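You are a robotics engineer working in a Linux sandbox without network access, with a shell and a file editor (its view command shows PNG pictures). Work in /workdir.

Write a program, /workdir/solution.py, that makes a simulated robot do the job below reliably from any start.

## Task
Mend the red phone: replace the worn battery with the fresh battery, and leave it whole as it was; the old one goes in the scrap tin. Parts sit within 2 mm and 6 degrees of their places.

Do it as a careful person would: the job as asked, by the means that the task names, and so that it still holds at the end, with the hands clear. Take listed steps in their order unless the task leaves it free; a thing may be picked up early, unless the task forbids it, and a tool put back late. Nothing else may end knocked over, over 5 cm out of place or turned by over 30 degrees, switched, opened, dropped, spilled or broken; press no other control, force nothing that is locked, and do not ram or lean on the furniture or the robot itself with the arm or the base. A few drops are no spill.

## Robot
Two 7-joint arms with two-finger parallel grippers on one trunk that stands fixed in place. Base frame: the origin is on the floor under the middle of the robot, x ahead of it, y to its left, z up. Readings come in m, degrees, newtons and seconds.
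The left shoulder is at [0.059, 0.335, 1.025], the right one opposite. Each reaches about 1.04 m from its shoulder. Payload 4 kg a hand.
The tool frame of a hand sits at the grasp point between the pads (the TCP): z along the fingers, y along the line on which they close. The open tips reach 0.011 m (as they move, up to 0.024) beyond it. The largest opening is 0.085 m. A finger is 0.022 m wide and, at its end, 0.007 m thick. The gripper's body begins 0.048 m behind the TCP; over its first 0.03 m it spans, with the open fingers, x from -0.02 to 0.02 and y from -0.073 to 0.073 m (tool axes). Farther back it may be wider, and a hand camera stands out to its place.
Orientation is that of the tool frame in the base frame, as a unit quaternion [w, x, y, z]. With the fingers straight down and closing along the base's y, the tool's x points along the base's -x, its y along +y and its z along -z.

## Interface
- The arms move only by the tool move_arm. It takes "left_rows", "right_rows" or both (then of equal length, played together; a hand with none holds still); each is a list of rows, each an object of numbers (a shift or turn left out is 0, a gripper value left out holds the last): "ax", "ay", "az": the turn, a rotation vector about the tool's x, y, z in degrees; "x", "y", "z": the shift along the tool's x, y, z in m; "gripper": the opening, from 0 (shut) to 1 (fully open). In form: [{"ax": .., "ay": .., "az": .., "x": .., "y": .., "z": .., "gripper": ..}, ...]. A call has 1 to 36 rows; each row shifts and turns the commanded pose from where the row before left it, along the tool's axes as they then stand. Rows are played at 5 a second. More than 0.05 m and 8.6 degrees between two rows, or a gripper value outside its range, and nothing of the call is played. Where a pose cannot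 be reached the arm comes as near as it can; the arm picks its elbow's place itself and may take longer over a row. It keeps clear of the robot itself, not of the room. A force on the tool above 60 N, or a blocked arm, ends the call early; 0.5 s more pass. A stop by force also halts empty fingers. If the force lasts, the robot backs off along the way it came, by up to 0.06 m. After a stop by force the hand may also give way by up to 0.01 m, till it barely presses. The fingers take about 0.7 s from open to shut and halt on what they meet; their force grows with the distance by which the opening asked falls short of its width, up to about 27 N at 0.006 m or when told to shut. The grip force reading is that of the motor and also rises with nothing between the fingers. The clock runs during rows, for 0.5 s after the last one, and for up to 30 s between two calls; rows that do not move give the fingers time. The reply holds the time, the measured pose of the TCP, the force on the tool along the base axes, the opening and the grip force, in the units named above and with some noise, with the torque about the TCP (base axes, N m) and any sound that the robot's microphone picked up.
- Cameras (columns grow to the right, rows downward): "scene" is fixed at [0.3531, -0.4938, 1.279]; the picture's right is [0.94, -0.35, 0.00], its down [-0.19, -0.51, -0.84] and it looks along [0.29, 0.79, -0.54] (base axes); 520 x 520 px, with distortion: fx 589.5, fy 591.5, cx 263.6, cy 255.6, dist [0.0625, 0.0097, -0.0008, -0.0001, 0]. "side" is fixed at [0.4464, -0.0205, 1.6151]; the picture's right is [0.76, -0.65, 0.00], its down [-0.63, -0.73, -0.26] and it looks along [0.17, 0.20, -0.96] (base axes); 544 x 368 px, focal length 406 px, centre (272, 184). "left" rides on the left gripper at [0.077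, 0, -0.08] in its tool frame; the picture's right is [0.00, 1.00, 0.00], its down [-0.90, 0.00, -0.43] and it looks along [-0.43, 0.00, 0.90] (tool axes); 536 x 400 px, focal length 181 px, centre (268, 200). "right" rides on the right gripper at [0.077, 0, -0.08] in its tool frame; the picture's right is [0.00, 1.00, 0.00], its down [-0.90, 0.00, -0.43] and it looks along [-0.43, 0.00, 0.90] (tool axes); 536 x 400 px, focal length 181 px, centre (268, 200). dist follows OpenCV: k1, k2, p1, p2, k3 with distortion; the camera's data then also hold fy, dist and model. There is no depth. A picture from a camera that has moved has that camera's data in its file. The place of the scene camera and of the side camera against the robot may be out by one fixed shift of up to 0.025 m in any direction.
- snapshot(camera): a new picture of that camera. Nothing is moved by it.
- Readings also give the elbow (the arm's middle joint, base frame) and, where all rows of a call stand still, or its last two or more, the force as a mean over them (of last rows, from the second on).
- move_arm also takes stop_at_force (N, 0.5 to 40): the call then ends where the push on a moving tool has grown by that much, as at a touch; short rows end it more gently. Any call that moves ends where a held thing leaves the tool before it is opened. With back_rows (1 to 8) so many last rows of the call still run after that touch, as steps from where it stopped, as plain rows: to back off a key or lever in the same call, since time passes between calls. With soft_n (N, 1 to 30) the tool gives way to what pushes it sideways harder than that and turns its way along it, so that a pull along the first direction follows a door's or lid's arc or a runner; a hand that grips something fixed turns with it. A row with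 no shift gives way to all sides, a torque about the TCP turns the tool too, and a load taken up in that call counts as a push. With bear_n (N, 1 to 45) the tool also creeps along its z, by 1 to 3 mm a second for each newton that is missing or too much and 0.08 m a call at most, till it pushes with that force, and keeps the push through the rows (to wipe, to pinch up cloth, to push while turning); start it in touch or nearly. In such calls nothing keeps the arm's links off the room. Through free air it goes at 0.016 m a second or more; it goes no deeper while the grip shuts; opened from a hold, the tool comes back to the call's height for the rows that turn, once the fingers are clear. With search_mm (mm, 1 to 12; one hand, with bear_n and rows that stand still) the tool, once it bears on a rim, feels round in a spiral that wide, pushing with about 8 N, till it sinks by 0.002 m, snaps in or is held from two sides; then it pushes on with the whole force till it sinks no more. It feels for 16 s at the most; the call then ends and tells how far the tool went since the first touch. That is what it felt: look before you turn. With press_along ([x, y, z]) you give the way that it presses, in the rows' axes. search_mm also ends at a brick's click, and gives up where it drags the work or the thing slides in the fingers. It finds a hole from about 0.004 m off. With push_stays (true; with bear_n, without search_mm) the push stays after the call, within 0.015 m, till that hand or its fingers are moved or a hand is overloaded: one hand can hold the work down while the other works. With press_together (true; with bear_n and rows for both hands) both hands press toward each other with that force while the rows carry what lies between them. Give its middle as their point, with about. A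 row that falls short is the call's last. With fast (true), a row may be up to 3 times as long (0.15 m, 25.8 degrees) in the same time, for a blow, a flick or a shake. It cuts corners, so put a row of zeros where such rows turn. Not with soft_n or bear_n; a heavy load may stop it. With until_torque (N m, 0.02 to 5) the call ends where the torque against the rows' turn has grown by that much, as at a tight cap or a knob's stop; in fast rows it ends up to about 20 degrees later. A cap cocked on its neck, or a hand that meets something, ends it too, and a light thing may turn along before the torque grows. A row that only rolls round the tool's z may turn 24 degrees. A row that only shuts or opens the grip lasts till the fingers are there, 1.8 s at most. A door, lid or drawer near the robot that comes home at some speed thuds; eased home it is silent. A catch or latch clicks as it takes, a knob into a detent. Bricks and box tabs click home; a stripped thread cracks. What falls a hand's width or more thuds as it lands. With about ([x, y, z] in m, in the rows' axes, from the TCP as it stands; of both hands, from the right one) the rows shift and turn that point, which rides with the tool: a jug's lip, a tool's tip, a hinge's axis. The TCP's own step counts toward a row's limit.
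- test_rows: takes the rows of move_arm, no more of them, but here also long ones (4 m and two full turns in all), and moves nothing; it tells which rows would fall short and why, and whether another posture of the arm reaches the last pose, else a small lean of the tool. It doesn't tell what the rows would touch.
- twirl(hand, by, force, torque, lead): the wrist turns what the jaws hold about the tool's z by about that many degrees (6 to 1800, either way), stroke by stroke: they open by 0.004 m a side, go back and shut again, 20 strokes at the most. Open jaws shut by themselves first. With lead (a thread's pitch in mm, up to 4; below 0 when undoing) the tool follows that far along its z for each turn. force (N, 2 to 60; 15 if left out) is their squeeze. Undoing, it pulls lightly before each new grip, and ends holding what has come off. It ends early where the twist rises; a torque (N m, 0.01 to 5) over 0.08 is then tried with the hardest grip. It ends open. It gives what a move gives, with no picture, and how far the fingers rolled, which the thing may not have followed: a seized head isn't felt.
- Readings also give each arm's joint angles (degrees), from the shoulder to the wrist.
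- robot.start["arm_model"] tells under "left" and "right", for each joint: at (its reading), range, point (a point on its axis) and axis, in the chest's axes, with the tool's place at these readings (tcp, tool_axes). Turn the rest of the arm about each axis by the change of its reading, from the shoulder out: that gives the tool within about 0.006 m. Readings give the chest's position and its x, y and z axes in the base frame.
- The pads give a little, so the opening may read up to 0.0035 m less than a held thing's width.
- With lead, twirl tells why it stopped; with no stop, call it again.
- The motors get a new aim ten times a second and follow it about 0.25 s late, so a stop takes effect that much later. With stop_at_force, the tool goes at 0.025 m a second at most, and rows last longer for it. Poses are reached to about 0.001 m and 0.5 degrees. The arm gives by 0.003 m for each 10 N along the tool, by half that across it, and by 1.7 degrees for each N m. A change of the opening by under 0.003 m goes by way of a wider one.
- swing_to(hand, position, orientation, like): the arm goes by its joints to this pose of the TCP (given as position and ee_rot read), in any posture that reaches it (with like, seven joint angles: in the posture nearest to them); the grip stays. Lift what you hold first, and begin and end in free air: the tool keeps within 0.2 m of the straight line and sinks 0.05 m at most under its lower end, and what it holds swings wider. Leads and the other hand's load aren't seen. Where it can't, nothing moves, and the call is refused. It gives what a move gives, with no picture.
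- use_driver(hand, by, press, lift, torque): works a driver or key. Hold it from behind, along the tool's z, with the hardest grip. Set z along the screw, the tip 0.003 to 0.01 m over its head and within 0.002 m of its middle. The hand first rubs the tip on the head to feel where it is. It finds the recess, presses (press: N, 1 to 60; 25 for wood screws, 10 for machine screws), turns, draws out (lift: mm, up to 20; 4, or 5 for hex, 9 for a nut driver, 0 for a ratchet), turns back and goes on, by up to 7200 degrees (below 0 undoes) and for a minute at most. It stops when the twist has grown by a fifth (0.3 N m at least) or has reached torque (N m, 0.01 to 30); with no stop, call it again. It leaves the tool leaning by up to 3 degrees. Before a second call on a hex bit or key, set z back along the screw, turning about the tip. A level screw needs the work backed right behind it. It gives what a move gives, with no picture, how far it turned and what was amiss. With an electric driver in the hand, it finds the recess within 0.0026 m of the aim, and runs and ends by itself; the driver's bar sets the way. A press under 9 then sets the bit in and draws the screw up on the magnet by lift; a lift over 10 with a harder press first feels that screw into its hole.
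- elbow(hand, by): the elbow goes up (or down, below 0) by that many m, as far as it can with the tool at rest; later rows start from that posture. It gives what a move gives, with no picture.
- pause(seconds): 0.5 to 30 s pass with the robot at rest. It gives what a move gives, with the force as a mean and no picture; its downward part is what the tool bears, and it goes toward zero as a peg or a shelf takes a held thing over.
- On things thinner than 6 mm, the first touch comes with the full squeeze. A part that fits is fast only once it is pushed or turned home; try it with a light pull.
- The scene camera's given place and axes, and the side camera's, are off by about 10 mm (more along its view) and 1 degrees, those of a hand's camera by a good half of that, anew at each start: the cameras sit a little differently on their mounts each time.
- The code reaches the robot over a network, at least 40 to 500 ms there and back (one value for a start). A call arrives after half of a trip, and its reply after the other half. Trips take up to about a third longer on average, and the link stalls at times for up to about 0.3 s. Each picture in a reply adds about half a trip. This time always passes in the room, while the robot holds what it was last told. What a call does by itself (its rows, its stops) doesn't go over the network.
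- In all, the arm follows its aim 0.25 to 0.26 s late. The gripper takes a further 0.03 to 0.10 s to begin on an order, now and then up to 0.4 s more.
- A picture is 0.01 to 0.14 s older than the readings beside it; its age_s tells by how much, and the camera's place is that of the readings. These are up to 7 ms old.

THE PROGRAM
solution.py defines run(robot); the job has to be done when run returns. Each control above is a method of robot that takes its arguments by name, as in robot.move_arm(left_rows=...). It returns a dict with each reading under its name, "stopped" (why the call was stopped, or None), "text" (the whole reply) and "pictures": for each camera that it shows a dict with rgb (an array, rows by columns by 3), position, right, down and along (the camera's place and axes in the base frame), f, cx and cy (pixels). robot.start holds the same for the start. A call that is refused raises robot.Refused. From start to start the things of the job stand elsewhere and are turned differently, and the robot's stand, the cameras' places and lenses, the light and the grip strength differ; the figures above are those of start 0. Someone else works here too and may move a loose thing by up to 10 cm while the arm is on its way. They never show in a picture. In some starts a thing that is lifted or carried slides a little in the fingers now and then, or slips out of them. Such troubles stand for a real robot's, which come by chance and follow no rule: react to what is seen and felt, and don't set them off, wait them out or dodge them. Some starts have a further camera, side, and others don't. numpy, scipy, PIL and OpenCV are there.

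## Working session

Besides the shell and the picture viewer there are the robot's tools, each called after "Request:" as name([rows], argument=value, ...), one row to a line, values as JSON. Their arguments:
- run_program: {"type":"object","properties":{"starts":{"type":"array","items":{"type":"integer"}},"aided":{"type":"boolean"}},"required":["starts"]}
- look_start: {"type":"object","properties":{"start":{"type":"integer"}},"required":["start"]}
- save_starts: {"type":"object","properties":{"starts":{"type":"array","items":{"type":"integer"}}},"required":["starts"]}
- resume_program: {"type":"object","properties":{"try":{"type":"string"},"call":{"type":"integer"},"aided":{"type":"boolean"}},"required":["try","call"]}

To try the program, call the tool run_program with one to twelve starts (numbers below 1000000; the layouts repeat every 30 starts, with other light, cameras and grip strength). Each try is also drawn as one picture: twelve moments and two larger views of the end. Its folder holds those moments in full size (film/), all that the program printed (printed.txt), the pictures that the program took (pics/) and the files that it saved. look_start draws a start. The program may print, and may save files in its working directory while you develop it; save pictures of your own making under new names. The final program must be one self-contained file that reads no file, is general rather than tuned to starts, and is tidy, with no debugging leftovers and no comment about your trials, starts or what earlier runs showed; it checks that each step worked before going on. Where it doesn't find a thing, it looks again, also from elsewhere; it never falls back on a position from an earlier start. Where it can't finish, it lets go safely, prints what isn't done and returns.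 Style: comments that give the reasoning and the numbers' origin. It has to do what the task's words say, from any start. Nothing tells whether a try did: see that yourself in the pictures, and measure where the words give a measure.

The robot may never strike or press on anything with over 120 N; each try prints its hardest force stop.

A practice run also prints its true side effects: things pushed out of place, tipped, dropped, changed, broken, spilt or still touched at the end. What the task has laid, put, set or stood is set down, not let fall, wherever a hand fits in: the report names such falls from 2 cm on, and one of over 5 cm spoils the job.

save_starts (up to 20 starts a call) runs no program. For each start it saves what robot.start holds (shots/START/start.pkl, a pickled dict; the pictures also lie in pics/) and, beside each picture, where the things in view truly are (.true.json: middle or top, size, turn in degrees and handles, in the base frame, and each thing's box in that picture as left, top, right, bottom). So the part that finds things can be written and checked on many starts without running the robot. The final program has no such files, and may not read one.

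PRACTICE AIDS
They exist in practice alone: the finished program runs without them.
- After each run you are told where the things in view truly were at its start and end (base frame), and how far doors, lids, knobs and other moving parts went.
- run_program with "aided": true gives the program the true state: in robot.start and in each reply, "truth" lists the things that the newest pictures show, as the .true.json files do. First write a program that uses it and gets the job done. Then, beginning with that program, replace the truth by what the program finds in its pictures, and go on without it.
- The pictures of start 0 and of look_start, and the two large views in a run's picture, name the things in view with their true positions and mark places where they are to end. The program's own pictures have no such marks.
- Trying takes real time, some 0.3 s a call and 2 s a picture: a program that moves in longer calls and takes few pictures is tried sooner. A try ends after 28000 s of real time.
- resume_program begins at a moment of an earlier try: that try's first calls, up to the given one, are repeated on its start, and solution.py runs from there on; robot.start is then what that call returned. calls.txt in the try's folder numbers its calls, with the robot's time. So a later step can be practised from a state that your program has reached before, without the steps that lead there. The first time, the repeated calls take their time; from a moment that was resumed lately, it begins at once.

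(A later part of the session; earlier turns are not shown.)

Request:
run_program(starts=[0,3,4,7,17,23,31,41], aided=true)

```text
start 0: the program ran to its end; ended at 234 s after 177 calls; force stops 0; side effects: none; picture: runs/012_start0/film.png
truly, at the start (base frame, m): red phone body middle [0.678, 0.05, 0.765], turned -90.0 degrees; fresh battery middle [0.614, -0.041, 0.754], turned -96.0 degrees; red back shell middle [0.678, 0.05, 0.768], turned -90.0 degrees; tin top [0.594, 0.21, 0.744], turned -79.0 degrees; scrap tin middle [0.594, 0.21, 0.755], turned -79.0 degrees; door lever middle [0.339, 0.522, 1.021], turned to -0.0 degrees (shut 0.0, open 40.0); new screen middle [0.585, -0.164, 0.753], turned -90.0 degrees; battery mat middle [0.614, -0.041, 0.746], turned -96.0 degrees; blue phone middle [0.585, -0.256, 0.756], turned -90.0 degrees; press parts mat middle [0.662, -0.21, 0.746], turned -90.0 degrees; pressure plate middle [0.739, -0.164, 0.756], turned -90.0 degrees; red phone leaflet middle [0.866, 0.135, 0.885], turned -92.0 degrees; yellow rubber pad middle [0.739, -0.256, 0.754], turned -90.0 degrees
truly, at the end (base frame, m): red phone body middle [0.678, 0.05, 0.765], turned -90.0 degrees; fresh battery middle [0.671, 0.05, 0.766], turned -90.0 degrees; red back shell middle [0.678, 0.05, 0.768], turned -90.0 degrees; worn battery middle [0.594, 0.209, 0.746], turned -79.0 degrees; tin top [0.594, 0.21, 0.744], turned -79.0 degrees; scrap tin middle [0.594, 0.21, 0.755], turned -79.0 degrees; battery mat middle [0.614, -0.041, 0.746], turned -96.0 degrees; red phone leaflet middle [0.866, 0.135, 0.885], turned -92.0 degrees; blue phone middle [0.585, -0.256, 0.756], turned -90.0 degrees; new screen middle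 [0.585, -0.164, 0.753], turned -90.0 degrees; pressure plate middle [0.739, -0.164, 0.756], turned -90.0 degrees; press parts mat middle [0.662, -0.21, 0.746], turned -90.0 degrees
truly, parts that move: door lever turns from 0 (shut) to 40 (open) degrees: -0 at the start, -0 to -0 on the way, -0 at the end

start 3: the program ran to its end; ended at 181 s after 159 calls; force stops 0; side effects: none; picture: runs/012_start3/film.png
truly, at the start (base frame, m): red phone body middle [0.678, 0.2, 0.765], turned -90.0 degrees; fresh battery middle [0.706, 0.106, 0.754], turned -102.0 degrees; red back shell middle [0.678, 0.2, 0.768], turned -90.0 degrees; tin top [0.63, 0.363, 0.744], turned -95.0 degrees; scrap tin middle [0.63, 0.363, 0.755], turned -95.0 degrees; door lever middle [0.339, 0.672, 1.021], turned to -0.0 degrees (shut 0.0, open 40.0); red phone leaflet middle [0.861, 0.304, 0.885], turned -92.0 degrees; new screen middle [0.585, -0.014, 0.753], turned -90.0 degrees; blue phone middle [0.585, -0.106, 0.756], turned -90.0 degrees; press parts mat middle [0.662, -0.06, 0.746], turned -90.0 degrees; battery mat middle [0.706, 0.106, 0.746], turned -102.0 degrees
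truly, at the end (base frame, m): red phone body middle [0.678, 0.2, 0.765], turned -90.0 degrees; fresh battery middle [0.671, 0.2, 0.766], turned -90.0 degrees; red back shell middle [0.678, 0.2, 0.768], turned -90.0 degrees; worn battery middle [0.63, 0.363, 0.746], turned -5.0 degrees; tin top [0.63, 0.363, 0.744], turned -95.0 degrees; scrap tin middle [0.63, 0.363, 0.755], turned -95.0 degrees; red phone leaflet middle [0.861, 0.304, 0.885], turned -92.0 degrees; battery mat middle [0.706, 0.106, 0.746], turned -102.0 degrees; new screen middle [0.585, -0.014, 0.753], turned -90.0 degrees; pressure plate middle [0.739, -0.014, 0.756], turned -90.0 degrees; blue phone middle [0.585, -0.106, 0.756], turned -90.0 degrees; press parts mat middle [0.662, -0.06, 0.746], turned -90.0 degrees; washer mat middle [0.673, -0.423, 0.746], turned -90.0 degrees
truly, parts that move: door lever turns from 0 (shut) to 40 (open) degrees: -0 at the start, -0 to -0 on the way, -0 at the end

start 4: the program ran to its end; ended at 235 s after 205 calls; force stops 0; side effects: none; picture: runs/012_start4/film.png
truly, at the start (base frame, m): red phone body middle [0.728, 0.15, 0.765], turned -90.0 degrees; fresh battery middle [0.722, 0.051, 0.754], turned -98.0 degrees; red back shell middle [0.728, 0.15, 0.768], turned -90.0 degrees; tin top [0.739, 0.32, 0.744], turned -117.0 degrees; new screen middle [0.635, -0.064, 0.753], turned -90.0 degrees; blue phone middle [0.635, -0.156, 0.756], turned -90.0 degrees; door lever middle [0.389, 0.622, 1.021], turned to -0.0 degrees (shut 0.0, open 40.0); press parts mat middle [0.712, -0.11, 0.746], turned -90.0 degrees; battery mat middle [0.722, 0.051, 0.746], turned -98.0 degrees; scrap tin middle [0.739, 0.32,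 0.755], turned -117.0 degrees; pressure plate middle [0.789, -0.064, 0.756], turned -90.0 degrees; yellow rubber pad middle [0.789, -0.156, 0.754], turned -90.0 degrees
truly, at the end (base frame, m): red phone body middle [0.728, 0.15, 0.765], turned -90.0 degrees; fresh battery middle [0.721, 0.15, 0.766], turned -90.0 degrees; red back shell middle [0.728, 0.15, 0.768], turned -90.0 degrees; worn battery middle [0.739, 0.318, 0.746], turned -27.0 degrees; tin top [0.739, 0.32, 0.744], turned -117.0 degrees; scrap tin middle [0.739, 0.32, 0.755], turned -117.0 degrees; battery mat middle [0.722, 0.051, 0.746], turned -98.0 degrees; red phone leaflet middle [0.927, 0.28, 0.885], turned -90.0 degrees; new screen middle [0.635, -0.064, 0.753], turned -90.0 degrees; pressure plate middle [0.789, -0.064, 0.756], turned -90.0 degrees; blue phone middle [0.635, -0.156, 0.756], turned -90.0 degrees; press parts mat middle [0.712, -0.11, 0.746], turned -90.0 degrees
truly, parts that move: door lever turns from 0 (shut) to 40 (open) degrees: -0 at the start, -0 to -0 on the way, -0 at the end

start 7: the program ran to its end; ended at 245 s after 203 calls; force stops 0; side effects: none; picture: runs/012_start7/film.png
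truly, at the start (base frame, m): red phone body middle [0.678, 0.2, 0.765], turned -90.0 degrees; fresh battery middle [0.63, 0.104, 0.754], turned -99.0 degrees; red back shell middle [0.678, 0.2, 0.768], turned -90.0 degrees; tin top [0.655, 0.325, 0.744], turned -69.0 degrees; scrap tin middle [0.655, 0.325, 0.755], turned -69.0 degrees; blue phone middle [0.585, -0.106, 0.756], turned -90.0 degrees; new screen middle [0.585, -0.014, 0.753], turned -90.0 degrees; door lever middle [0.339, 0.672, 1.021], turned to -0.0 degrees (shut 0.0, open 40.0); press parts mat middle [0.662, -0.06, 0.746], turned -90.0 degrees; battery mat middle [0.63, 0.104, 0.746], turned -99.0 degrees; red phone leaflet middle [0.862, 0.266, 0.885], turned -93.0 degrees; yellow rubber pad middle [0.739, -0.106, 0.754], turned -90.0 degrees; pressure plate middle [0.739, -0.014, 0.756], turned -90.0 degrees
truly, at the end (base frame, m): red phone body middle [0.678, 0.2, 0.765], turned -90.0 degrees; fresh battery middle [0.671, 0.2, 0.766], turned -90.0 degrees; red back shell middle [0.678, 0.2, 0.768], turned -90.0 degrees; worn battery middle [0.656, 0.325, 0.767], turned 159.0 degrees; tin top [0.655, 0.325, 0.744], turned -69.0 degrees; scrap tin middle [0.655, 0.325, 0.755], turned -69.0 degrees; battery mat middle [0.63, 0.104, 0.746], turned -99.0 degrees; red phone leaflet middle [0.862, 0.266, 0.885], turned -93.0 degrees; new screen middle [0.585, -0.014, 0.753], turned -90.0 degrees; pressure plate middle [0.739, -0.014, 0.756], turned -90.0 degrees; blue phone middle [0.585, -0.106, 0.756], turned -90.0 degrees; press parts mat middle [0.662, -0.06, 0.746], turned -90.0 degrees; washer mat middle [0.673, -0.423, 0.746], turned -90.0 degrees; door lever middle [0.339, 0.672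, 1.021], turned to -0.0 degrees (shut 0.0, open 40.0)
truly, parts that move: door lever turns from 0 (shut) to 40 (open) degrees: -0 at the start, -0 to -0 on the way, -0 at the end

start 17: the program ran to its end; ended at 203 s after 161 calls; force stops 0; side effects: none; picture: runs/012_start17/film.png
truly, at the start (base frame, m): red phone body middle [0.728, 0.2, 0.765], turned -90.0 degrees; fresh battery middle [0.749, 0.113, 0.754], turned -93.0 degrees; red back shell middle [0.728, 0.2, 0.768], turned -90.0 degrees; tin top [0.684, 0.306, 0.744], turned -91.0 degrees; door lever middle [0.389, 0.672, 1.021], turned to -0.0 degrees (shut 0.0, open 40.0); scrap tin middle [0.684, 0.306, 0.755], turned -91.0 degrees; blue phone middle [0.635, -0.106, 0.756], turned -90.0 degrees; new screen middle [0.635, -0.014, 0.753], turned -90.0 degrees; press parts mat middle [0.712, -0.06, 0.746], turned -90.0 degrees; red phone leaflet middle [0.912, 0.299, 0.885], turned -93.0 degrees
truly, at the end (base frame, m): red phone body middle [0.728, 0.2, 0.765], turned -90.0 degrees; fresh battery middle [0.721, 0.2, 0.766], turned -90.0 degrees; red back shell middle [0.728, 0.2, 0.768], turned -90.0 degrees; worn battery middle [0.684, 0.305, 0.746], turned -1.0 degrees; tin top [0.684, 0.306, 0.744], turned -91.0 degrees; scrap tin middle [0.684, 0.306, 0.755], turned -91.0 degrees; red phone leaflet middle [0.912, 0.299, 0.885], turned -93.0 degrees; battery mat middle [0.749, 0.113, 0.746], turned -93.0 degrees; new screen middle [0.635, -0.014, 0.753], turned -90.0 degrees; pressure plate middle [0.789, -0.014, 0.756], turned -90.0 degrees; press parts mat middle [0.712, -0.06, 0.746], turned -90.0 degrees; blue phone middle [0.635, -0.106,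 0.756], turned -90.0 degrees
truly, parts that move: door lever turns from 0 (shut) to 40 (open) degrees: -0 at the start, -0 to -0 on the way, -0 at the end

start 23: the program ran to its end; ended at 190 s after 175 calls; force stops 0; side effects: none; picture: runs/012_start23/film.png
truly, at the start (base frame, m): red phone body middle [0.678, 0.1, 0.765], turned -90.0 degrees; fresh battery middle [0.729, -0.011, 0.754], turned -87.0 degrees; red back shell middle [0.678, 0.1, 0.768], turned -90.0 degrees; tin top [0.677, 0.278, 0.744], turned -121.0 degrees; scrap tin middle [0.677, 0.278, 0.755], turned -121.0 degrees; new screen middle [0.585, -0.114, 0.753], turned -90.0 degrees; blue phone middle [0.585, -0.206, 0.756], turned -90.0 degrees; press parts mat middle [0.662, -0.16, 0.746], turned -90.0 degrees; red phone leaflet middle [0.876, 0.154, 0.885], turned -90.0 degrees; pressure plate middle [0.739, -0.114, 0.756], turned -90.0 degrees; yellow rubber pad middle [0.739, -0.206, 0.754], turned -90.0 degrees; battery mat middle [0.729, -0.011, 0.746], turned -87.0 degrees
truly, at the end (base frame, m): red phone body middle [0.678, 0.1, 0.765], turned -90.0 degrees; fresh battery middle [0.671, 0.1, 0.766], turned -90.0 degrees; red back shell middle [0.678, 0.1, 0.768], turned -90.0 degrees; worn battery middle [0.677, 0.277, 0.746], turned -31.0 degrees; tin top [0.677, 0.278, 0.744], turned -121.0 degrees; scrap tin middle [0.677, 0.278, 0.755], turned -121.0 degrees; red phone leaflet middle [0.876, 0.154, 0.885], turned -90.0 degrees; battery mat middle [0.729, -0.011, 0.746], turned -87.0 degrees; new screen middle [0.585, -0.114, 0.753], turned -90.0 degrees; blue phone middle [0.585, -0.206, 0.756], turned -90.0 degrees; pressure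 plate middle [0.739, -0.114, 0.756], turned -90.0 degrees; press parts mat middle [0.662, -0.16, 0.746], turned -90.0 degrees

start 31: the program ran to its end; ended at 198 s after 163 calls; force stops 0; side effects: none; picture: runs/012_start31/film.png
truly, at the start (base frame, m): red phone body middle [0.678, 0.15, 0.765], turned -90.0 degrees; fresh battery middle [0.724, 0.05, 0.754], turned -88.0 degrees; red back shell middle [0.678, 0.15, 0.768], turned -90.0 degrees; tin top [0.61, 0.263, 0.744], turned -77.0 degrees; scrap tin middle [0.61, 0.263, 0.755], turned -77.0 degrees; new screen middle [0.585, -0.064, 0.753], turned -90.0 degrees; blue phone middle [0.585, -0.156, 0.756], turned -90.0 degrees; red phone leaflet middle [0.878, 0.317, 0.885], turned -91.0 degrees; door lever middle [0.339, 0.622, 1.021], turned to -0.0 degrees (shut 0.0, open 40.0); press parts mat middle [0.662, -0.11, 0.746], turned -90.0 degrees; pressure plate middle [0.739, -0.064, 0.756], turned -90.0 degrees; battery mat middle [0.724, 0.05, 0.746], turned -88.0 degrees; yellow rubber pad middle [0.739, -0.156, 0.754], turned -90.0 degrees
truly, at the end (base frame, m): red phone body middle [0.678, 0.15, 0.765], turned -90.0 degrees; fresh battery middle [0.671, 0.15, 0.766], turned -90.0 degrees; red back shell middle [0.678, 0.15, 0.768], turned -90.0 degrees; worn battery middle [0.611, 0.263, 0.746], turned -77.0 degrees; tin top [0.61, 0.263, 0.744], turned -77.0 degrees; scrap tin middle [0.61, 0.263, 0.755], turned -77.0 degrees; battery mat middle [0.724, 0.05, 0.746], turned -88.0 degrees; red phone leaflet middle [0.878, 0.317, 0.885], turned -91.0 degrees; new screen middle [0.585, -0.064, 0.753], turned -90.0 degrees; blue phone middle [0.585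, -0.156, 0.756], turned -90.0 degrees; pressure plate middle [0.739, -0.064, 0.756], turned -90.0 degrees; press parts mat middle [0.662, -0.11, 0.746], turned -90.0 degrees; washer mat middle [0.673, -0.473, 0.746], turned -90.0 degrees
truly, parts that move: door lever turns from 0 (shut) to 40 (open) degrees: -0 at the start, -0 to -0 on the way, -0 at the end

start 41: the program ran to its end; ended at 338 s after 328 calls; force stops 0; side effects: none; picture: runs/012_start41/film.png
truly, at the start (base frame, m): red phone body middle [0.678, 0.05, 0.765], turned -90.0 degrees; fresh battery middle [0.657, -0.061, 0.754], turned -93.0 degrees; red back shell middle [0.678, 0.05, 0.768], turned -90.0 degrees; tin top [0.648, 0.165, 0.744], turned -97.0 degrees; scrap tin middle [0.648, 0.165, 0.755], turned -97.0 degrees; new screen middle [0.585, -0.164, 0.753], turned -90.0 degrees; blue phone middle [0.585, -0.256, 0.756], turned -90.0 degrees; red phone leaflet middle [0.848, 0.139, 0.885], turned -90.0 degrees; press parts mat middle [0.662, -0.21, 0.746], turned -90.0 degrees; battery mat middle [0.657, -0.061, 0.746], turned -93.0 degrees
truly, at the end (base frame, m): red phone body middle [0.678, 0.05, 0.765], turned -90.0 degrees; fresh battery middle [0.673, 0.05, 0.77], turned -90.0 degrees; red back shell middle [0.679, 0.05, 0.772], turned -90.0 degrees; tin top [0.648, 0.165, 0.744], turned -97.0 degrees; scrap tin middle [0.648, 0.165, 0.755], turned -97.0 degrees; red phone leaflet middle [0.848, 0.139, 0.885], turned -90.0 degrees; battery mat middle [0.657, -0.061, 0.746], turned -93.0 degrees; blue phone middle [0.585, -0.256, 0.756], turned -90.0 degrees; new screen middle [0.585, -0.164, 0.753], turned -90.0 degrees; pressure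 plate middle [0.739, -0.164, 0.756], turned -90.0 degrees; press parts mat middle [0.662, -0.21, 0.746], turned -90.0 degrees
```

```bash
cd /workdir; for R in $(ls -d runs/012*); do echo == $R; grep -e MOVED -e LOST -e FAILED -e "shell top" -e "   now" -e "#" $R/log.txt | grep -v -e "\['heard: pop'\]" -e "\['heard: snap'\]" | cut -c1-260; done
```

```text
== runs/012_start0
shell top 0.7707903358934988 [0.  0.1 1.2]
   # 83.7 ['heard: pop, pop'] [0.6707, 0.0508, 0.795] 0.0528
   # 195.4 ['heard: snap, snap'] [0.6708, 0.0497, 0.7874] 0.0527
== runs/012_start17
shell top 0.7706824843525123 [0.4 0.  0.9]
== runs/012_start23
shell top 0.770602442460433 [-0.1  0.5  1.1]
== runs/012_start3
shell top 0.7706824843525123 [-0.1  0.3  0.8]
== runs/012_start31
shell top 0.7706710361161132 [ 0.3 -0.5  0.4]
== runs/012_start4
shell top 0.7705673077555223 [0.  0.  0.7]
   # 44.8 ['heard: pop, pop'] [0.7271, 0.1491, 0.7945] 0.058
== runs/012_start41
shell top 0.7708786244058989 [ 0.5 -0.2  1.1]
LOST worn battery t=89.2 p=[0.6719, 0.0483, 0.792] e=[0.2, -0.1, 0.0] F=[-0.6, 0.4, 6.0] T=[0.0, 0.06, 0.01] gap=0.0 gf=20.7  []
   now {'name': 'worn battery', 'centre': [0.671, 0.05, 0.766], 'size': [0.045, 0.06, 0.005], 'yaw': -90.0, 'tilt': 0, 'foot_top_z': [0.764, 0.768]}
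LOST worn battery t=100.6 p=[0.673, 0.0493, 0.792] e=[-0.1, -0.1, -0.0] F=[0.2, -0.7, 5.2] T=[0.02, 0.02, 0.02] gap=0.0003 gf=20.9  []
   now {'name': 'worn battery', 'centre': [0.671, 0.05, 0.766], 'size': [0.045, 0.06, 0.005], 'yaw': -90.0, 'tilt': 0, 'foot_top_z': [0.764, 0.768]}
LOST worn battery t=110.2 p=[0.6727, 0.0499, 0.7918] e=[-0.1, -0.2, -0.0] F=[0.9, 0.4, 5.6] T=[-0.02, 0.05, 0.02] gap=0.0 gf=20.8  []
   now {'name': 'worn battery', 'centre': [0.671, 0.05, 0.766], 'size': [0.045, 0.06, 0.005], 'yaw': -90.0, 'tilt': 0, 'foot_top_z': [0.764, 0.768]}
FAILED fresh battery
FAILED battery strap
== runs/012_start7
shell top 0.7707065658212043 [ 0.3 -0.3 -0.3]
   # 122.9 ['stopped in row 2 (left hand): the held thing left the tool; the commanded pose is now the measured one'] [0.6577, 0.3238, 0.8039] 0.0047
LOST worn battery t=122.9 p=[0.6577, 0.3238, 0.8039] e=[21.2, -0.4, -0.0] F=[-1.5, -0.7, 8.6] T=[0.01, -0.01, 0.04] gap=0.0047 gf=37.9  ['stopped in row 2 (left hand): the held thing left the tool; the commanded pose is now the measured one']
   now {'name': 'worn battery', 'centre': [0.658, 0.325, 0.767], 'size': [0.045, 0.06, 0.005], 'yaw': -69.0, 'tilt': 90, 'foot_top_z': [0.744, 0.789]}
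LOST worn battery t=134.6 p=[0.6587, 0.3244, 0.7818] e=[21.1, 0.5, 0.0] F=[-0.1, 0.9, 0.0] T=[-0.03, -0.03, 0.01] gap=0.0045 gf=37.6  []
   now {'name': 'worn battery', 'centre': [0.657, 0.324, 0.767], 'size': [0.045, 0.06, 0.005], 'yaw': 158.0, 'tilt': 90, 'foot_top_z': [0.744, 0.789]}
LOST worn battery t=147.9 p=[0.6576, 0.3248, 0.7822] e=[67.8, 0.6, 0.0] F=[0.5, 0.3, 0.1] T=[-0.01, -0.01, -0.02] gap=0.0043 gf=37.2  []
   now {'name': 'worn battery', 'centre': [0.656, 0.325, 0.767], 'size': [0.045, 0.06, 0.005], 'yaw': 159.0, 'tilt': 90, 'foot_top_z': [0.744, 0.789]}
```

```bash
cd /workdir; ls dev runs; cat dev/lib.py; cat dev/e7.py
```

```text
dev:
data.py
e1.py
e2.py
e3.py
e4.py
e5.py
e6.py
e7.py
lib.py
mont.py
p_base.py
p_view.py
t_cal.py
vis0.py

runs:
003_start0
004_start0
005_start0
006_start0
007_start0
008_start0
009_start0
009_start1
009_start11
009_start12
009_start17
009_start4
010_start12
011_start12
012_start0
012_start17
012_start23
012_start3
012_start31
012_start4
012_start41
012_start7
import numpy as np, cv2, pickle
from scipy.spatial.transform import Rotation as Rot

DOWN = np.diag([-1., 1., -1.])

def tool(yaw=0., pitch=0.):
    """fingers down, turned by yaw about the vertical; pitch>0 points the fingers forward"""
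    return Rot.from_euler('z', yaw, degrees=True).as_matrix() @ Rot.from_euler('y', -pitch, degrees=True).as_matrix() @ DOWN

class Arm:
    def __init__(s, robot, side):
        s.robot, s.side = robot, side
        s.n = 0
        s.take(robot.start)
    def take(s, r):
        s.r = r
        h = s.side
        s.p = np.array(r[h + '_position'])
        w, x, y, z = r[h + '_ee_rot']
        s.R = Rot.from_quat([x, y, z, w]).as_matrix()
        s.F = np.array(r[h + '_ft_force']); s.T = np.array(r[h + '_ft_torque'])
        s.gap = r[h + '_finger_gap']; s.gf = r[h + '_gripper_force']
        return r
    def rows(s, p, R=None, step=0.04, ang=8., grip=None, p0=None, R0=None):
        p0 = s.p if p0 is None else p0
        R0 = s.R if R0 is None else R0
        R = R0 if R is None else R
        d = np.asarray(p, float) - p0
        rv = Rot.from_matrix(R0.T @ R).as_rotvec()
        n = int(max(1, np.ceil(np.linalg.norm(d) / step), np.ceil(np.degrees(np.linalg.norm(rv)) / ang)))
        out = []
        Rk = R0
        for k in range(n):
            t = Rk.T @ d / n
            a = np.degrees(rv) / n
            row = dict(x=t[0], y=t[1], z=t[2], ax=a[0], ay=a[1], az=a[2])
            if grip is not None: row['gripper'] = grip
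            out.append({k: float(v) for k, v in row.items()})
            Rk = Rk @ Rot.from_rotvec(rv / n).as_matrix()
        return out
    def play(s, rows, **kw):
        for i in range(0, len(rows), 36):
            r = s.take(s.robot.move_arm(**{s.side + '_rows': rows[i:i + 36]}, **kw))
            if r['stopped']: break
        return r
    def go(s, p, R=None, step=0.04, grip=None, **kw):
        return s.play(s.rows(p, R, step, grip=grip), **kw)
    def grip(s, gap):
        return s.play([dict(gripper=float(np.clip(gap / 0.085, 0, 1)))])
    def log(s, tag=''):
        e = Rot.from_matrix(s.R @ DOWN.T).as_euler('zyx', degrees=True)
        print(f"{tag:14s} t={s.r['time_s']:.1f} p={np.round(s.p,4).tolist()} e={np.round(e,1).tolist()} F={s.F.tolist()} T={s.T.tolist()} gap={s.gap} gf={s.gf} ", [l[:17] if 'as much as was asked' in l else l for l in s.r['text'].split('\n') if not l.startswith(('left_','right_','time_s','chest','left joints','right joints'))])
    def snap(s, name, cam=None):
        r = s.robot.snapshot(camera=cam or s.side)
        pic = r['pictures'][cam or s.side]
        pic['tcp'] = s.p.copy(); pic['R'] = s.R.copy(); pic['gap'] = s.gap
        pic['truth'] = r.get('truth')
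        pickle.dump(pic, open(f'{name}.pkl', 'wb'))
        return pic

def truth(r):
    t = r['truth']
    if isinstance(t, dict): t = t['things']
    return {x['name']: x for x in t}

def tip(g):
    return 0.011 + np.sqrt(0.05749**2 - (0.037 - (0.085 - g) / 2)**2) - 0.044
def show(r, names):
    T = truth(r)
    for n, t in T.items():
        if any(k in n for k in names): print('    ', n, t.get('centre'), t.get('yaw'), t.get('tilt'), t.get('foot_top_z'))

class Hand(Arm):
    """keeps the commanded pose"""
    def __init__(s, robot, side):
        super().__init__(robot, side)
        s.cp, s.cR = s.p.copy(), s.R.copy()
    def go(s, p, R=None, step=0.04, grip=None, hold=0, **kw):
        R = s.cR if R is None else R
        p = np.array(p, float)
        r = s.play(s.rows(p, R, step, grip=None if grip is None else grip / 0.085, p0=s.cp, R0=s.cR) + [{'x': 0.}] * hold, **kw)
        if r['stopped']:
            d = p - s.cp; d /= np.linalg.norm(d)
            s.cp = s.cp + d * ((s.p - s.cp) @ d)
        else:
            s.cp = p
        s.cR = R
        return r
    def by(s, d, **kw):
        return s.go(s.cp + np.array(d), **kw)
    def settle(s, p, R=None, tol=0.0005, **kw):
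        p = np.array(p, float)
        s.go(p, R, **kw)
        for k in range(6):
            e = p - s.p
            if np.abs(e).max() < tol: break
            s.go(s.cp + 0.7 * e)
    def feel(s):
        s.play([{'x': 0.}] * 4)
import builtins
LOG = open('log.txt', 'w')
def print(*a): builtins.print(*a, file=LOG, flush=True)
SHOTS = []
class Lost(Exception): pass
P = {'red back shell': (0.058, 0.0075), 'battery strap': (0.053, 0.0055), 'worn battery': (0.045, 0.0045), 'fresh battery': (0.045, 0.0045)}
def lean(p, yaw):
    for pitch in range(0, 30):
        w = np.array(p) - tool(yaw, pitch)[:, 2] * 0.3095
        if np.linalg.norm(w - [0.059, 0.335, 1.025]) < 0.72: return pitch
class H(Hand):
    held = None
    def play(s, rows, **kw):
        r = super().play(rows, **kw)
        ex = [l for l in r['text'].split('\n') if not l.startswith(('left_','right_','time_s','chest','left joints','right joints')) and 'as much as was asked' not in l]
        s.emax = max(s.emax, r['left_elbow'][1])
        if ex: print('   #', r['time_s'], ex, s.p.tolist(), s.gap)
        s.heard += ' '.join(ex)
        if s.held and s.gap < P[s.held][0] - 0.004:
            s.held = None; s.cp, s.cR = s.p.copy(), s.R.copy(); raise Lost()
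        return r
    heard = ''; emax = 0
    def look(s, tag):
        r = s.robot.snapshot(camera='left')
        pic = r['pictures']['left']; pic.update(tag=tag, tcp=s.p.copy(), R=s.R.copy(), gap=s.gap, truth=truth(r), held=s.held, t=s.r['time_s'], text=r['text'])
        SHOTS.append(pic); print('  @', tag, 'elbow', s.r['left_elbow'][1], s.emax, s.r['left_joint angles']); s.emax = 0
        if s.held and s.held in pic['truth']:
            t = pic['truth'][s.held]
            print('   inhand', tag, np.round((np.array(t['centre']) - s.p) * 1000, 1).tolist(), t['yaw'], t['tilt'], s.gap)
        return pic['truth']
def grasp(L, name, known):
    w, h = P[name]
    t = known[name]
    for k in range(3):
        xy = t['centre'][:2]; yaw = (t['yaw'] + 90 + 45) % 180 - 45; top = t['centre'][2] + h / 2
        L.go([*L.cp[:2], max(L.cp[2], 0.82)], grip=0.085)
        p = [*xy, max(top + 0.055, 0.815)]
        L.go(p, tool(yaw, lean(p, yaw)), hold=1)
        known.update(L.look('hover ' + name)); t2 = known[name]
        moved = np.hypot(*(np.array(t2['centre']) - t['centre'])[:2]) > 0.004
        if moved: print('MOVED', name, t['centre'], t2['centre'], t['yaw'], t2['yaw'])
        t = t2
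        if not moved: break
    print('grasp', name, t['centre'], t['yaw'], t['tilt'], t['foot_top_z'])
    bottom = t['centre'][2] - h / 2
    if name != 'fresh battery' and abs(bottom - 0.7638) < 0.001: bottom = 0.7638
    pitch = lean([*xy, bottom + 0.03], yaw); R = tool(yaw, pitch)
    g = np.array([*xy, bottom + 0.0009 + 0.011 * np.sin(np.radians(pitch))]) - R[:, 2] * tip(w)
    L.settle(g + [0, 0, 0.012], R, grip=w + 0.008)
    L.look('near ' + name)
    L.go([*L.cp[:2], g[2]], step=0.002, stop_at_force=4)
    L.grip(0); L.log('grip pitch %d' % pitch)
    if abs(L.gap - w) > 0.002: raise Lost()
    L.held = name; L.look('gripped ' + name)
    p0 = L.p.copy()
    L.by([0, 0, 0.01], step=0.002); L.go([*L.cp[:2], 0.812], step=0.02); L.look('lifted ' + name)
    return p0 - [*xy, bottom], pitch
def spot(known, half, yaws):
    ph = np.array(known['red phone body']['centre'][:2])
    def box(c, size, yaw): return ((c[0] * 1000, c[1] * 1000), (size[0] * 1000, size[1] * 1000), yaw)
    obs = [box(ph, (0.18, 0.08), 0)] + [box(t['centre'], t['size'], t['yaw']) for n, t in known.items() if 'size' in t and 'centre' in t and t['centre'][2] < 0.78]
    best = None
    for yaw in yaws:
        for dx in np.arange(-0.19, 0.06, 0.005):
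            for dy in np.arange(-0.15, 0.25, 0.005):
                hx = half[0] if yaw == 0 else half[1]
                if dx - hx < -0.203 or dx + hx > 0.07: continue
                c = np.hypot(dx, dy)
                if best and c >= best[0]: continue
                b = box(ph + [dx, dy], np.array(half) * 2, yaw)
                if all(cv2.rotatedRectangleIntersection(b, o)[0] == 0 for o in obs): best = (c, ph + [dx, dy], yaw)
    print('spot', best)
    return best[1:]
def lay(L, name, xy, z, off, yaw=0, pitch=0):
    L.go([xy[0], xy[1], L.cp[2]], tool(yaw, pitch), step=0.03, hold=1); T = L.look('over ' + name)
    if name == 'worn battery' and np.hypot(*(np.array(T['tin']['top'][:2]) - xy)) > 0.004:
        print('MOVED tin', xy, T['tin']); return lay(L, name, T['tin']['top'][:2], z, off, yaw, pitch)
    L.go([*L.cp[:2], z + off[2] + 0.008], step=0.02); L.by([0, 0, -0.02], step=0.002, stop_at_force=3); L.look('down ' + name)
    L.held = None; L.grip(P[name][0] + 0.008); L.go([*L.cp[:2], 0.82])
    return L.look('laid ' + name)
def insert(L, name, xy, off, pitch):
    g = np.array([*xy, 0.7638]) + off
    L.go([*g[:2], L.cp[2]], tool(0, pitch), step=0.03)
    for k in range(4):
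        L.settle(g + [0, 0, 0.009], tol=0.0004); T = L.look('align ' + name)
        e = np.array([*xy, 0]) - T[name]['centre']; e[2] = 0
        if k or np.abs(e).max() > 0.0015:
            g = g + e; L.settle(g + [0, 0, 0.009], tol=0.0004)
        L.heard = ''
        L.by([0, 0, -0.016], step=0.0015, stop_at_force=3); L.log('touch')
        for j in range(3):
            if 'snap' in L.heard: break
            L.by([0, 0, -0.002], step=0.001, hold=2); L.log('press')
        L.look('in ' + name)
        if 'snap' in L.heard: break
    else: print('FAILED', name)
    L.held = None; L.grip(P[name][0] + 0.008); L.go([*L.cp[:2], 0.82])
    return L.look('inserted ' + name)
def job(robot):
    known = truth(robot.start)
    L = H(robot, 'left'); Rr = Hand(robot, 'right')
    Rr.go([0.40, -0.33, 1.05])
    ph = np.array(known['red phone body']['centre']); top = 0.7715
    known.update(L.look('start'))
    L.take(robot.swing_to(hand='left', position=[0.54, 0.22, 0.98], orientation=[0, 0, 1, 0], like=[14, 35, 0, 75, 0, 70, 165])); L.cp, L.cR = np.array([0.54, 0.22, 0.98]), tool(); L.by([0, 0, 0], hold=1); L.look('swung')
    for d in ([-0.12, 0.06], [-0.10, -0.05]):
        L.go([ph[0] + d[0], ph[1] + d[1], 0.93], tool(), hold=2); known.update(L.look('survey'))
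    for d, yaw in (([-0.02, 0, 0.10], 0), ([0.0, 0.0, 0.045], 20), ([0, 0.02, 0.05], 90), ([0.01, 0.0, 0.06], 120), ([0.02, -0.01, 0.04], 50), ([0, 0, 0.04], 5)):
        p = np.array([ph[0], ph[1], top]) + d
        L.go(p, tool(yaw, lean(p, yaw)), hold=2); known.update(L.look('cal'))
    L.go([ph[0], ph[1], top + 0.032], tool(), grip=0.02); L.grip(0.02)
    L.by([0, 0, -0.02], step=0.001, stop_at_force=2); print('shell top', L.p[2] - tip(L.gap), L.F)
    bay = ph[:2] - [0.007, 0]
    tin = known['tin']['top']
    for name, dest in (('red back shell', [(0.072, 0.043), (0, 90)]), ('battery strap', [(0.022, 0.045), (0, 90)]), ('worn battery', 'tin'), ('fresh battery', bay), ('battery strap', 'bay'), ('red back shell', 'ph')):
        for k in range(3):
            try:
                if name not in known: L.go([ph[0], ph[1], 0.83], tool(), hold=2); known.update(L.look('extra'))
                off, pitch = grasp(L, name, known)
                if isinstance(dest, list): xy, yaw = spot(known, *dest); known.update(lay(L, name, xy, 0.74, off, yaw, pitch))
                elif isinstance(dest, str) and dest == 'tin': known.update(lay(L, name, known['tin']['top'][:2], 0.744, off, (known['tin']['yaw'] + 90 - 5) % 90 + 5, pitch))
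                else: known.update(insert(L, name, ph[:2] if name == 'red back shell' else bay, off, pitch))
                break
            except Lost:
                L.log('LOST ' + name); L.go([*L.cp[:2], 0.84], grip=0.085, hold=3); known.update(L.look('lost ' + name)); print('   now', known.get(name))
    L.go([ph[0] - 0.1, ph[1] + 0.1, 0.93], tool())
def run(robot):
    try: job(robot)
    finally:
        for p in SHOTS: p['rgb'] = cv2.imencode('.png', p['rgb'])[1]
        pickle.dump(SHOTS, open('shots.pkl', 'wb'))
```

```bash
cd /workdir; cat dev/p_base.py dev/p_view.py dev/data.py dev/t_cal.py dev/mont.py
```

```text
import cv2
import numpy as np
from scipy.ndimage import gaussian_filter1d
from scipy.optimize import least_squares
from scipy.spatial.transform import Rotation

MM = 0.001


# ---------------------------------------------------------------------------------------------
# Frames: 4 x 4 matrices in the base frame. A part's frame lies in the middle of its top face,
# with z up and x toward the end that belongs at the phone's top.
# ---------------------------------------------------------------------------------------------

def frame(position=(0, 0, 0), turn=(0, 0, 0)):
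    """The frame at a position, turned by a rotation vector in degrees."""
    result = np.eye(4)
    result[:3, :3] = Rotation.from_rotvec(turn, degrees=True).as_matrix()
    result[:3, 3] = position
    return result


def level(position, yaw):
    return frame(position, (0, 0, yaw))


def shifted(pose, by):
    return frame(by) @ pose


def carry_points(pose, points):
    return np.asarray(points) @ pose[:3, :3].T + pose[:3, 3]


def turn_of(pose):
    return Rotation.from_matrix(pose[:3, :3]).as_rotvec(degrees=True)


def yaw_of(pose):
    return np.degrees(np.arctan2(-pose[0, 1], pose[1, 1]))


def tilt_of(pose):
    return np.degrees(np.arccos(min(1.0, abs(pose[2, 2]))))


def wrapped(angle, period=360):
    return (angle + period / 2) % period - period / 2


inverse = np.linalg.inv


# ---------------------------------------------------------------------------------------------
# Seeing
# ---------------------------------------------------------------------------------------------

def tip_reach(gap):
    """How far the tips stand beyond the TCP: they swing on 57.5 mm links, 11 mm open, 24 mm shut."""
    return 11 * MM - 44 * MM + np.sqrt((57.5 * MM) ** 2 - (37 * MM - (85 * MM - gap) / 2) ** 2)


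class Camera:
    """The hand camera: where it is said to sit on the tool, and how far off that is."""

    def __init__(self, picture, tool):
        self.mount = inverse(tool) @ self.stated_pose(picture)
        self.error = np.eye(4)

    @staticmethod
    def stated_pose(picture):
        pose = frame(picture["position"])
        axes = np.array([picture["right"], picture["down"], picture["along"]]).T
        pose[:3, :3] = Rotation.from_matrix(axes).as_matrix()
        return pose


class View:
    """One picture of the hand camera, with the tool's pose and the opening at that moment."""

    def __init__(self, camera, picture, gap):
        self.camera, self.gap = camera, gap
        self.rgb = np.asarray(picture["rgb"], np.float32)
        self.focal, self.centre = picture["f"], np.array([picture["cx"], picture["cy"]]) - 0.5
        self.stated = Camera.stated_pose(picture)
        self.tool = self.stated @ inverse(camera.mount)

    @property
    def eye(self):
        return self.stated @ self.camera.error

    def pixels(self, points):
        seen = carry_points(inverse(self.eye), points)
        return self.focal * seen[..., :2] / np.maximum(seen[..., 2:], 1e-6) + self.centre

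    def shows(self, points):
        """Which points lie within the picture and not behind the gripper."""
        at = self.pixels(points)
        free = np.all((at > 3) & (at < np.array(self.rgb.shape[1::-1]) - 4), axis=-1)
        eye = (inverse(self.tool) @ self.eye)[:3, 3]
        ray = carry_points(inverse(self.tool), points) - eye
        # Follow each ray through the slab that the fingers (22 mm wide) and the body fill.
        for x in (-20 * MM, -11 * MM, -4 * MM, 4 * MM, 11 * MM):
            share = (-x - eye[0]) / np.minimum(ray[..., 0], -1e-9)
            y, z = np.abs(eye[1] + share * ray[..., 1]), eye[2] + share * ray[..., 2]
            finger = (y > self.gap / 2 - 2 * MM) & (y < self.gap / 2 + 22 * MM)
            finger &= (z < tip_reach(self.gap) + 2 * MM) & (abs(x) < 12 * MM)
            linkage = (y > self.gap / 2 - 6 * MM) & (y < 80 * MM) & (z < tip_reach(self.gap) - 30 * MM)
            free &= ~((share < 1) & (finger | linkage | (z < -42 * MM)))
        return free

    def sample(self, image, at):
        at = np.asarray(at, np.float32)
        return cv2.remap(image, at[..., 0], at[..., 1], cv2.INTER_CUBIC, borderMode=cv2.BORDER_REPLICATE)

    def plan(self, pose, half_size, cell):
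        """The picture laid onto a frame's x-y plane (rows along x): colours, points, what is seen."""
        count = np.round(np.array(half_size) / cell).astype(int)
        x, y = np.meshgrid(*[np.arange(-n, n + 1) * cell for n in count], indexing="ij")
        points = carry_points(pose, np.dstack([x, y, 0 * x]))
        return self.sample(self.rgb, self.pixels(points)), points, self.shows(points)


class Edge:
    """A straight edge on a part, from a to b (mm), with the side higher in `colour` on its left.

    `wall` is the height of a face of the same colour under it: where that face is in view, the
    outline is the face's foot. A `line` is a thin dark stripe instead of a step.
    """

    def __init__(self, a, b, colour, z=0.0, wall=0.0, line=False):
        a, b = np.array([*a, z]) * MM, np.array([*b, z]) * MM
        length = np.linalg.norm(b - a)
        count = max(2, int(length / (1.5 * MM)))
        self.points = a + np.outer((np.arange(count) + 0.5) / count, b - a)
        self.along = (b - a) / length
        self.outward = np.cross(self.along, [0, 0, 1])
        self.colour, self.wall, self.line = np.array(colour, np.float32), wall * MM, line

    def measure(self, view, pose, reach):
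        """Looks `reach` pixels to both sides: gives model points, where they are seen, and normals."""
        points = self.points
        if (carry_points(inverse(pose), view.eye[:3, 3]) - points[0]) @ self.outward > 0:
            points = points - [0, 0, self.wall]
        points = points[view.shows(carry_points(pose, points))]
        if not len(points):
            return points, np.zeros((0, 2)), np.zeros((0, 2)), 0
        at = view.pixels(carry_points(pose, points))
        tangent = view.pixels(carry_points(pose, points + self.along * MM)) - at
        tangent /= np.linalg.norm(tangent, axis=1, keepdims=True)
        normal = tangent[:, ::-1] * [-1, 1]
        steps = np.arange(-reach - 3, reach + 3.01, 0.25)
        across = at[:, None] + steps[:, None] * normal[:, None]
        profile = sum(view.sample(view.rgb, across + side * tangent[:, None]) for side in (-0.8, 0, 0.8))
        profile = profile @ self.colour / 3
        if self.line:
            response = gaussian_filter1d(profile, 3, order=2, mode="nearest") * 4 ** 2
        else:
            response = -gaussian_filter1d(profile, 2.5, order=1, mode="nearest") * 4
        inner = np.flatnonzero(np.abs(steps) <= reach)
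        peak = inner[np.argmax(response[:, inner], axis=1)]
        before, top, after = (response[np.arange(len(peak)), peak + k] for k in (-1, 0, 1))
        good = (top > before) & (top >= after) & (top > max(2.5, 0.35 * np.median(top)))
        offset = steps[peak] + 0.125 * (before - after) / np.minimum(before - 2 * top + after, -1e-6)
        return points[good], (at + offset[:, None] * normal)[good], normal[good], len(points)


def rectangle(x, y, colour, corner=1.5, inside_higher=True, **options):
    """The four edges of a rectangle (mm), leaving its corners out."""
    (x0, x1), (y0, y1), c = x, y, corner
    sides = [((x0 + c, y0), (x1 - c, y0)), ((x1, y0 + c), (x1, y1 - c)),
             ((x1 - c, y1), (x0 + c, y1)), ((x0, y1 - c), (x0, y0 + c))]
    return [Edge(*(side if inside_higher else side[::-1]), colour, **options) for side in sides]


def misfit(sightings, pose):
    """Pixels between a part's edges at this pose and where they were seen."""
    return np.concatenate([np.sum((view.pixels(carry_points(pose, points)) - at) * normal, axis=1)
                           for view, points, at, normal in sightings])


def sight_edges(edges, views, pose, reach):
    """All sightings of the edges near this pose, and how many points were looked for."""
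    sightings, sought = [], 0
    for view in views:
        found = [edge.measure(view, pose, reach) for edge in edges]
        sightings.append((view, *(np.concatenate([f[k] for f in found]) for k in range(3))))
        sought += sum(f[3] for f in found)
    return sightings, sought


def fit_pose(edges, views, guess, spread, reaches=(4, 3, 2, 1.5)):
    """Fits a part's edges to the views. `spread` is how far the guess may be out along and about
    its own axes (mm, degrees). Gives the pose and the share of the edges that were found there."""
    change = np.zeros(6)

    def moved(by):
        return guess @ frame(by[:3] * MM, by[3:])

    for reach in reaches:
        sightings, sought = sight_edges(edges, views, moved(change), reach)
        if sum(len(points) for _, points, _, _ in sightings) < 12:
            return guess, 0.0

        def cost(by):
            error = misfit(sightings, moved(by))
            # Large errors count less: they are other things' edges. Neighbouring points share
            # their error, so each counts as if it were a whole pixel uncertain.
            return np.r_[error / np.sqrt(1 + (error / (reach / 3)) ** 2) ** 0.75, by / spread]

        change = least_squares(cost, change, method="lm", xtol=1e-4, ftol=1e-4).x
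    return moved(change), np.sum(np.abs(misfit(sightings, moved(change))) < 0.7) / sought
import pickle,cv2,numpy as np
def shots(run):
    S=pickle.load(open(f'/workdir/runs/{run}/shots.pkl','rb'))
    for p in S: p['rgb']=cv2.imdecode(p['rgb'],cv2.IMREAD_COLOR)
    return S
import sys; sys.path.insert(0,'dev')
from data import *; from mont import mont
exec(open('dev/p_base.py').read()+open('dev/p_view.py').read())
np.set_printoptions(precision=3,suppress=True,linewidth=150)
S=shots('010_start12')
def tf(p):
    T=frame(p['tcp']); T[:3,:3]=p['R']; return T
for p in S[:12]:
    m=inverse(tf(p))@Camera.stated_pose(p); print(p['tag'],m[:3,3]*1000,turn_of(m))
cam=Camera(S[0],tf(S[0]))
V=[View(cam,p,p['gap']) for p in S if p['tag'] in('cal','hover red back shell','near red back shell')]
RED=(1,-1,0)
def shell(L=65,W=29,z=-0.5,wall=7):
    return rectangle((-L,L),(-W,W),RED,corner=5,z=z,wall=wall)
pose=level((0.678,0.1,0.771),0)
x=np.zeros(9)
def st(x):
    cam.error=frame(x[:3]*MM,x[3:6]); return pose@level((x[6]*MM,x[7]*MM,0),x[8])
for reach in (12,8,4,2,1.5,1.5):
    si,n=sight_edges(shell(),V,st(x),reach)
    x=least_squares(lambda x:misfit(si,st(x)),x,loss='cauchy',f_scale=reach/4).x
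    e=misfit(si,st(x)); print(reach,x,len(e),n,np.median(np.abs(e)))
for v in V:
    r=[]
    for E in shell():
        f=E.measure(v,st(x),2); e=misfit([(v,*f[:3])],st(x)) if len(f[0]) else np.zeros(1)
        r.append('%2d/%2d %5.2f+-%.2f %s'%(len(f[0]),f[3],np.median(e),e.std(),'W' if len(f[0]) and f[0][0,2]<-0.002 else ' '))
    print(' | '.join(r))
ims=[V[i].plan(st(x),(0.08,0.045),0.0002)[0][::-1,::-1].clip(0,255).astype(np.uint8) for i in (3,4,7)]
mont(ims,'/tmp/a.png',3)
import sys,pickle,cv2,numpy as np
def load(f):
    if f.endswith('.pkl'): return pickle.load(open(f,'rb'))['rgb']
    return cv2.imread(f)[:,:,::-1]
def mont(ims,out,cols=2):
    h=max(i.shape[0] for i in ims); w=max(i.shape[1] for i in ims)
    rows=(len(ims)+cols-1)//cols
    M=np.zeros((rows*h,cols*w,3),np.uint8)
    for k,i in enumerate(ims):
        if i.ndim==2: i=np.dstack([i]*3)
        M[(k//cols)*h:(k//cols)*h+i.shape[0],(k%cols)*w:(k%cols)*w+i.shape[1]]=i
    cv2.imwrite(out,M[:,:,::-1])
if __name__=='__main__':
    # out scale cols crop(x0,y0,x1,y1|-) files
    out,sc,cols,crop=sys.argv[1],float(sys.argv[2]),int(sys.argv[3]),sys.argv[4]
    ims=[]
    for f in sys.argv[5:]:
        i=load(f)
        if crop!='-':
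            x0,y0,x1,y1=map(int,crop.split(',')); i=i[y0:y1,x0:x1]
        if 'side' not in f and 'scene' not in f and 'film' not in f: i=i[::-1,::-1]
        ims.append(cv2.resize(np.ascontiguousarray(i),None,fx=sc,fy=sc,interpolation=cv2.INTER_CUBIC))
    mont(ims,out,cols)
```

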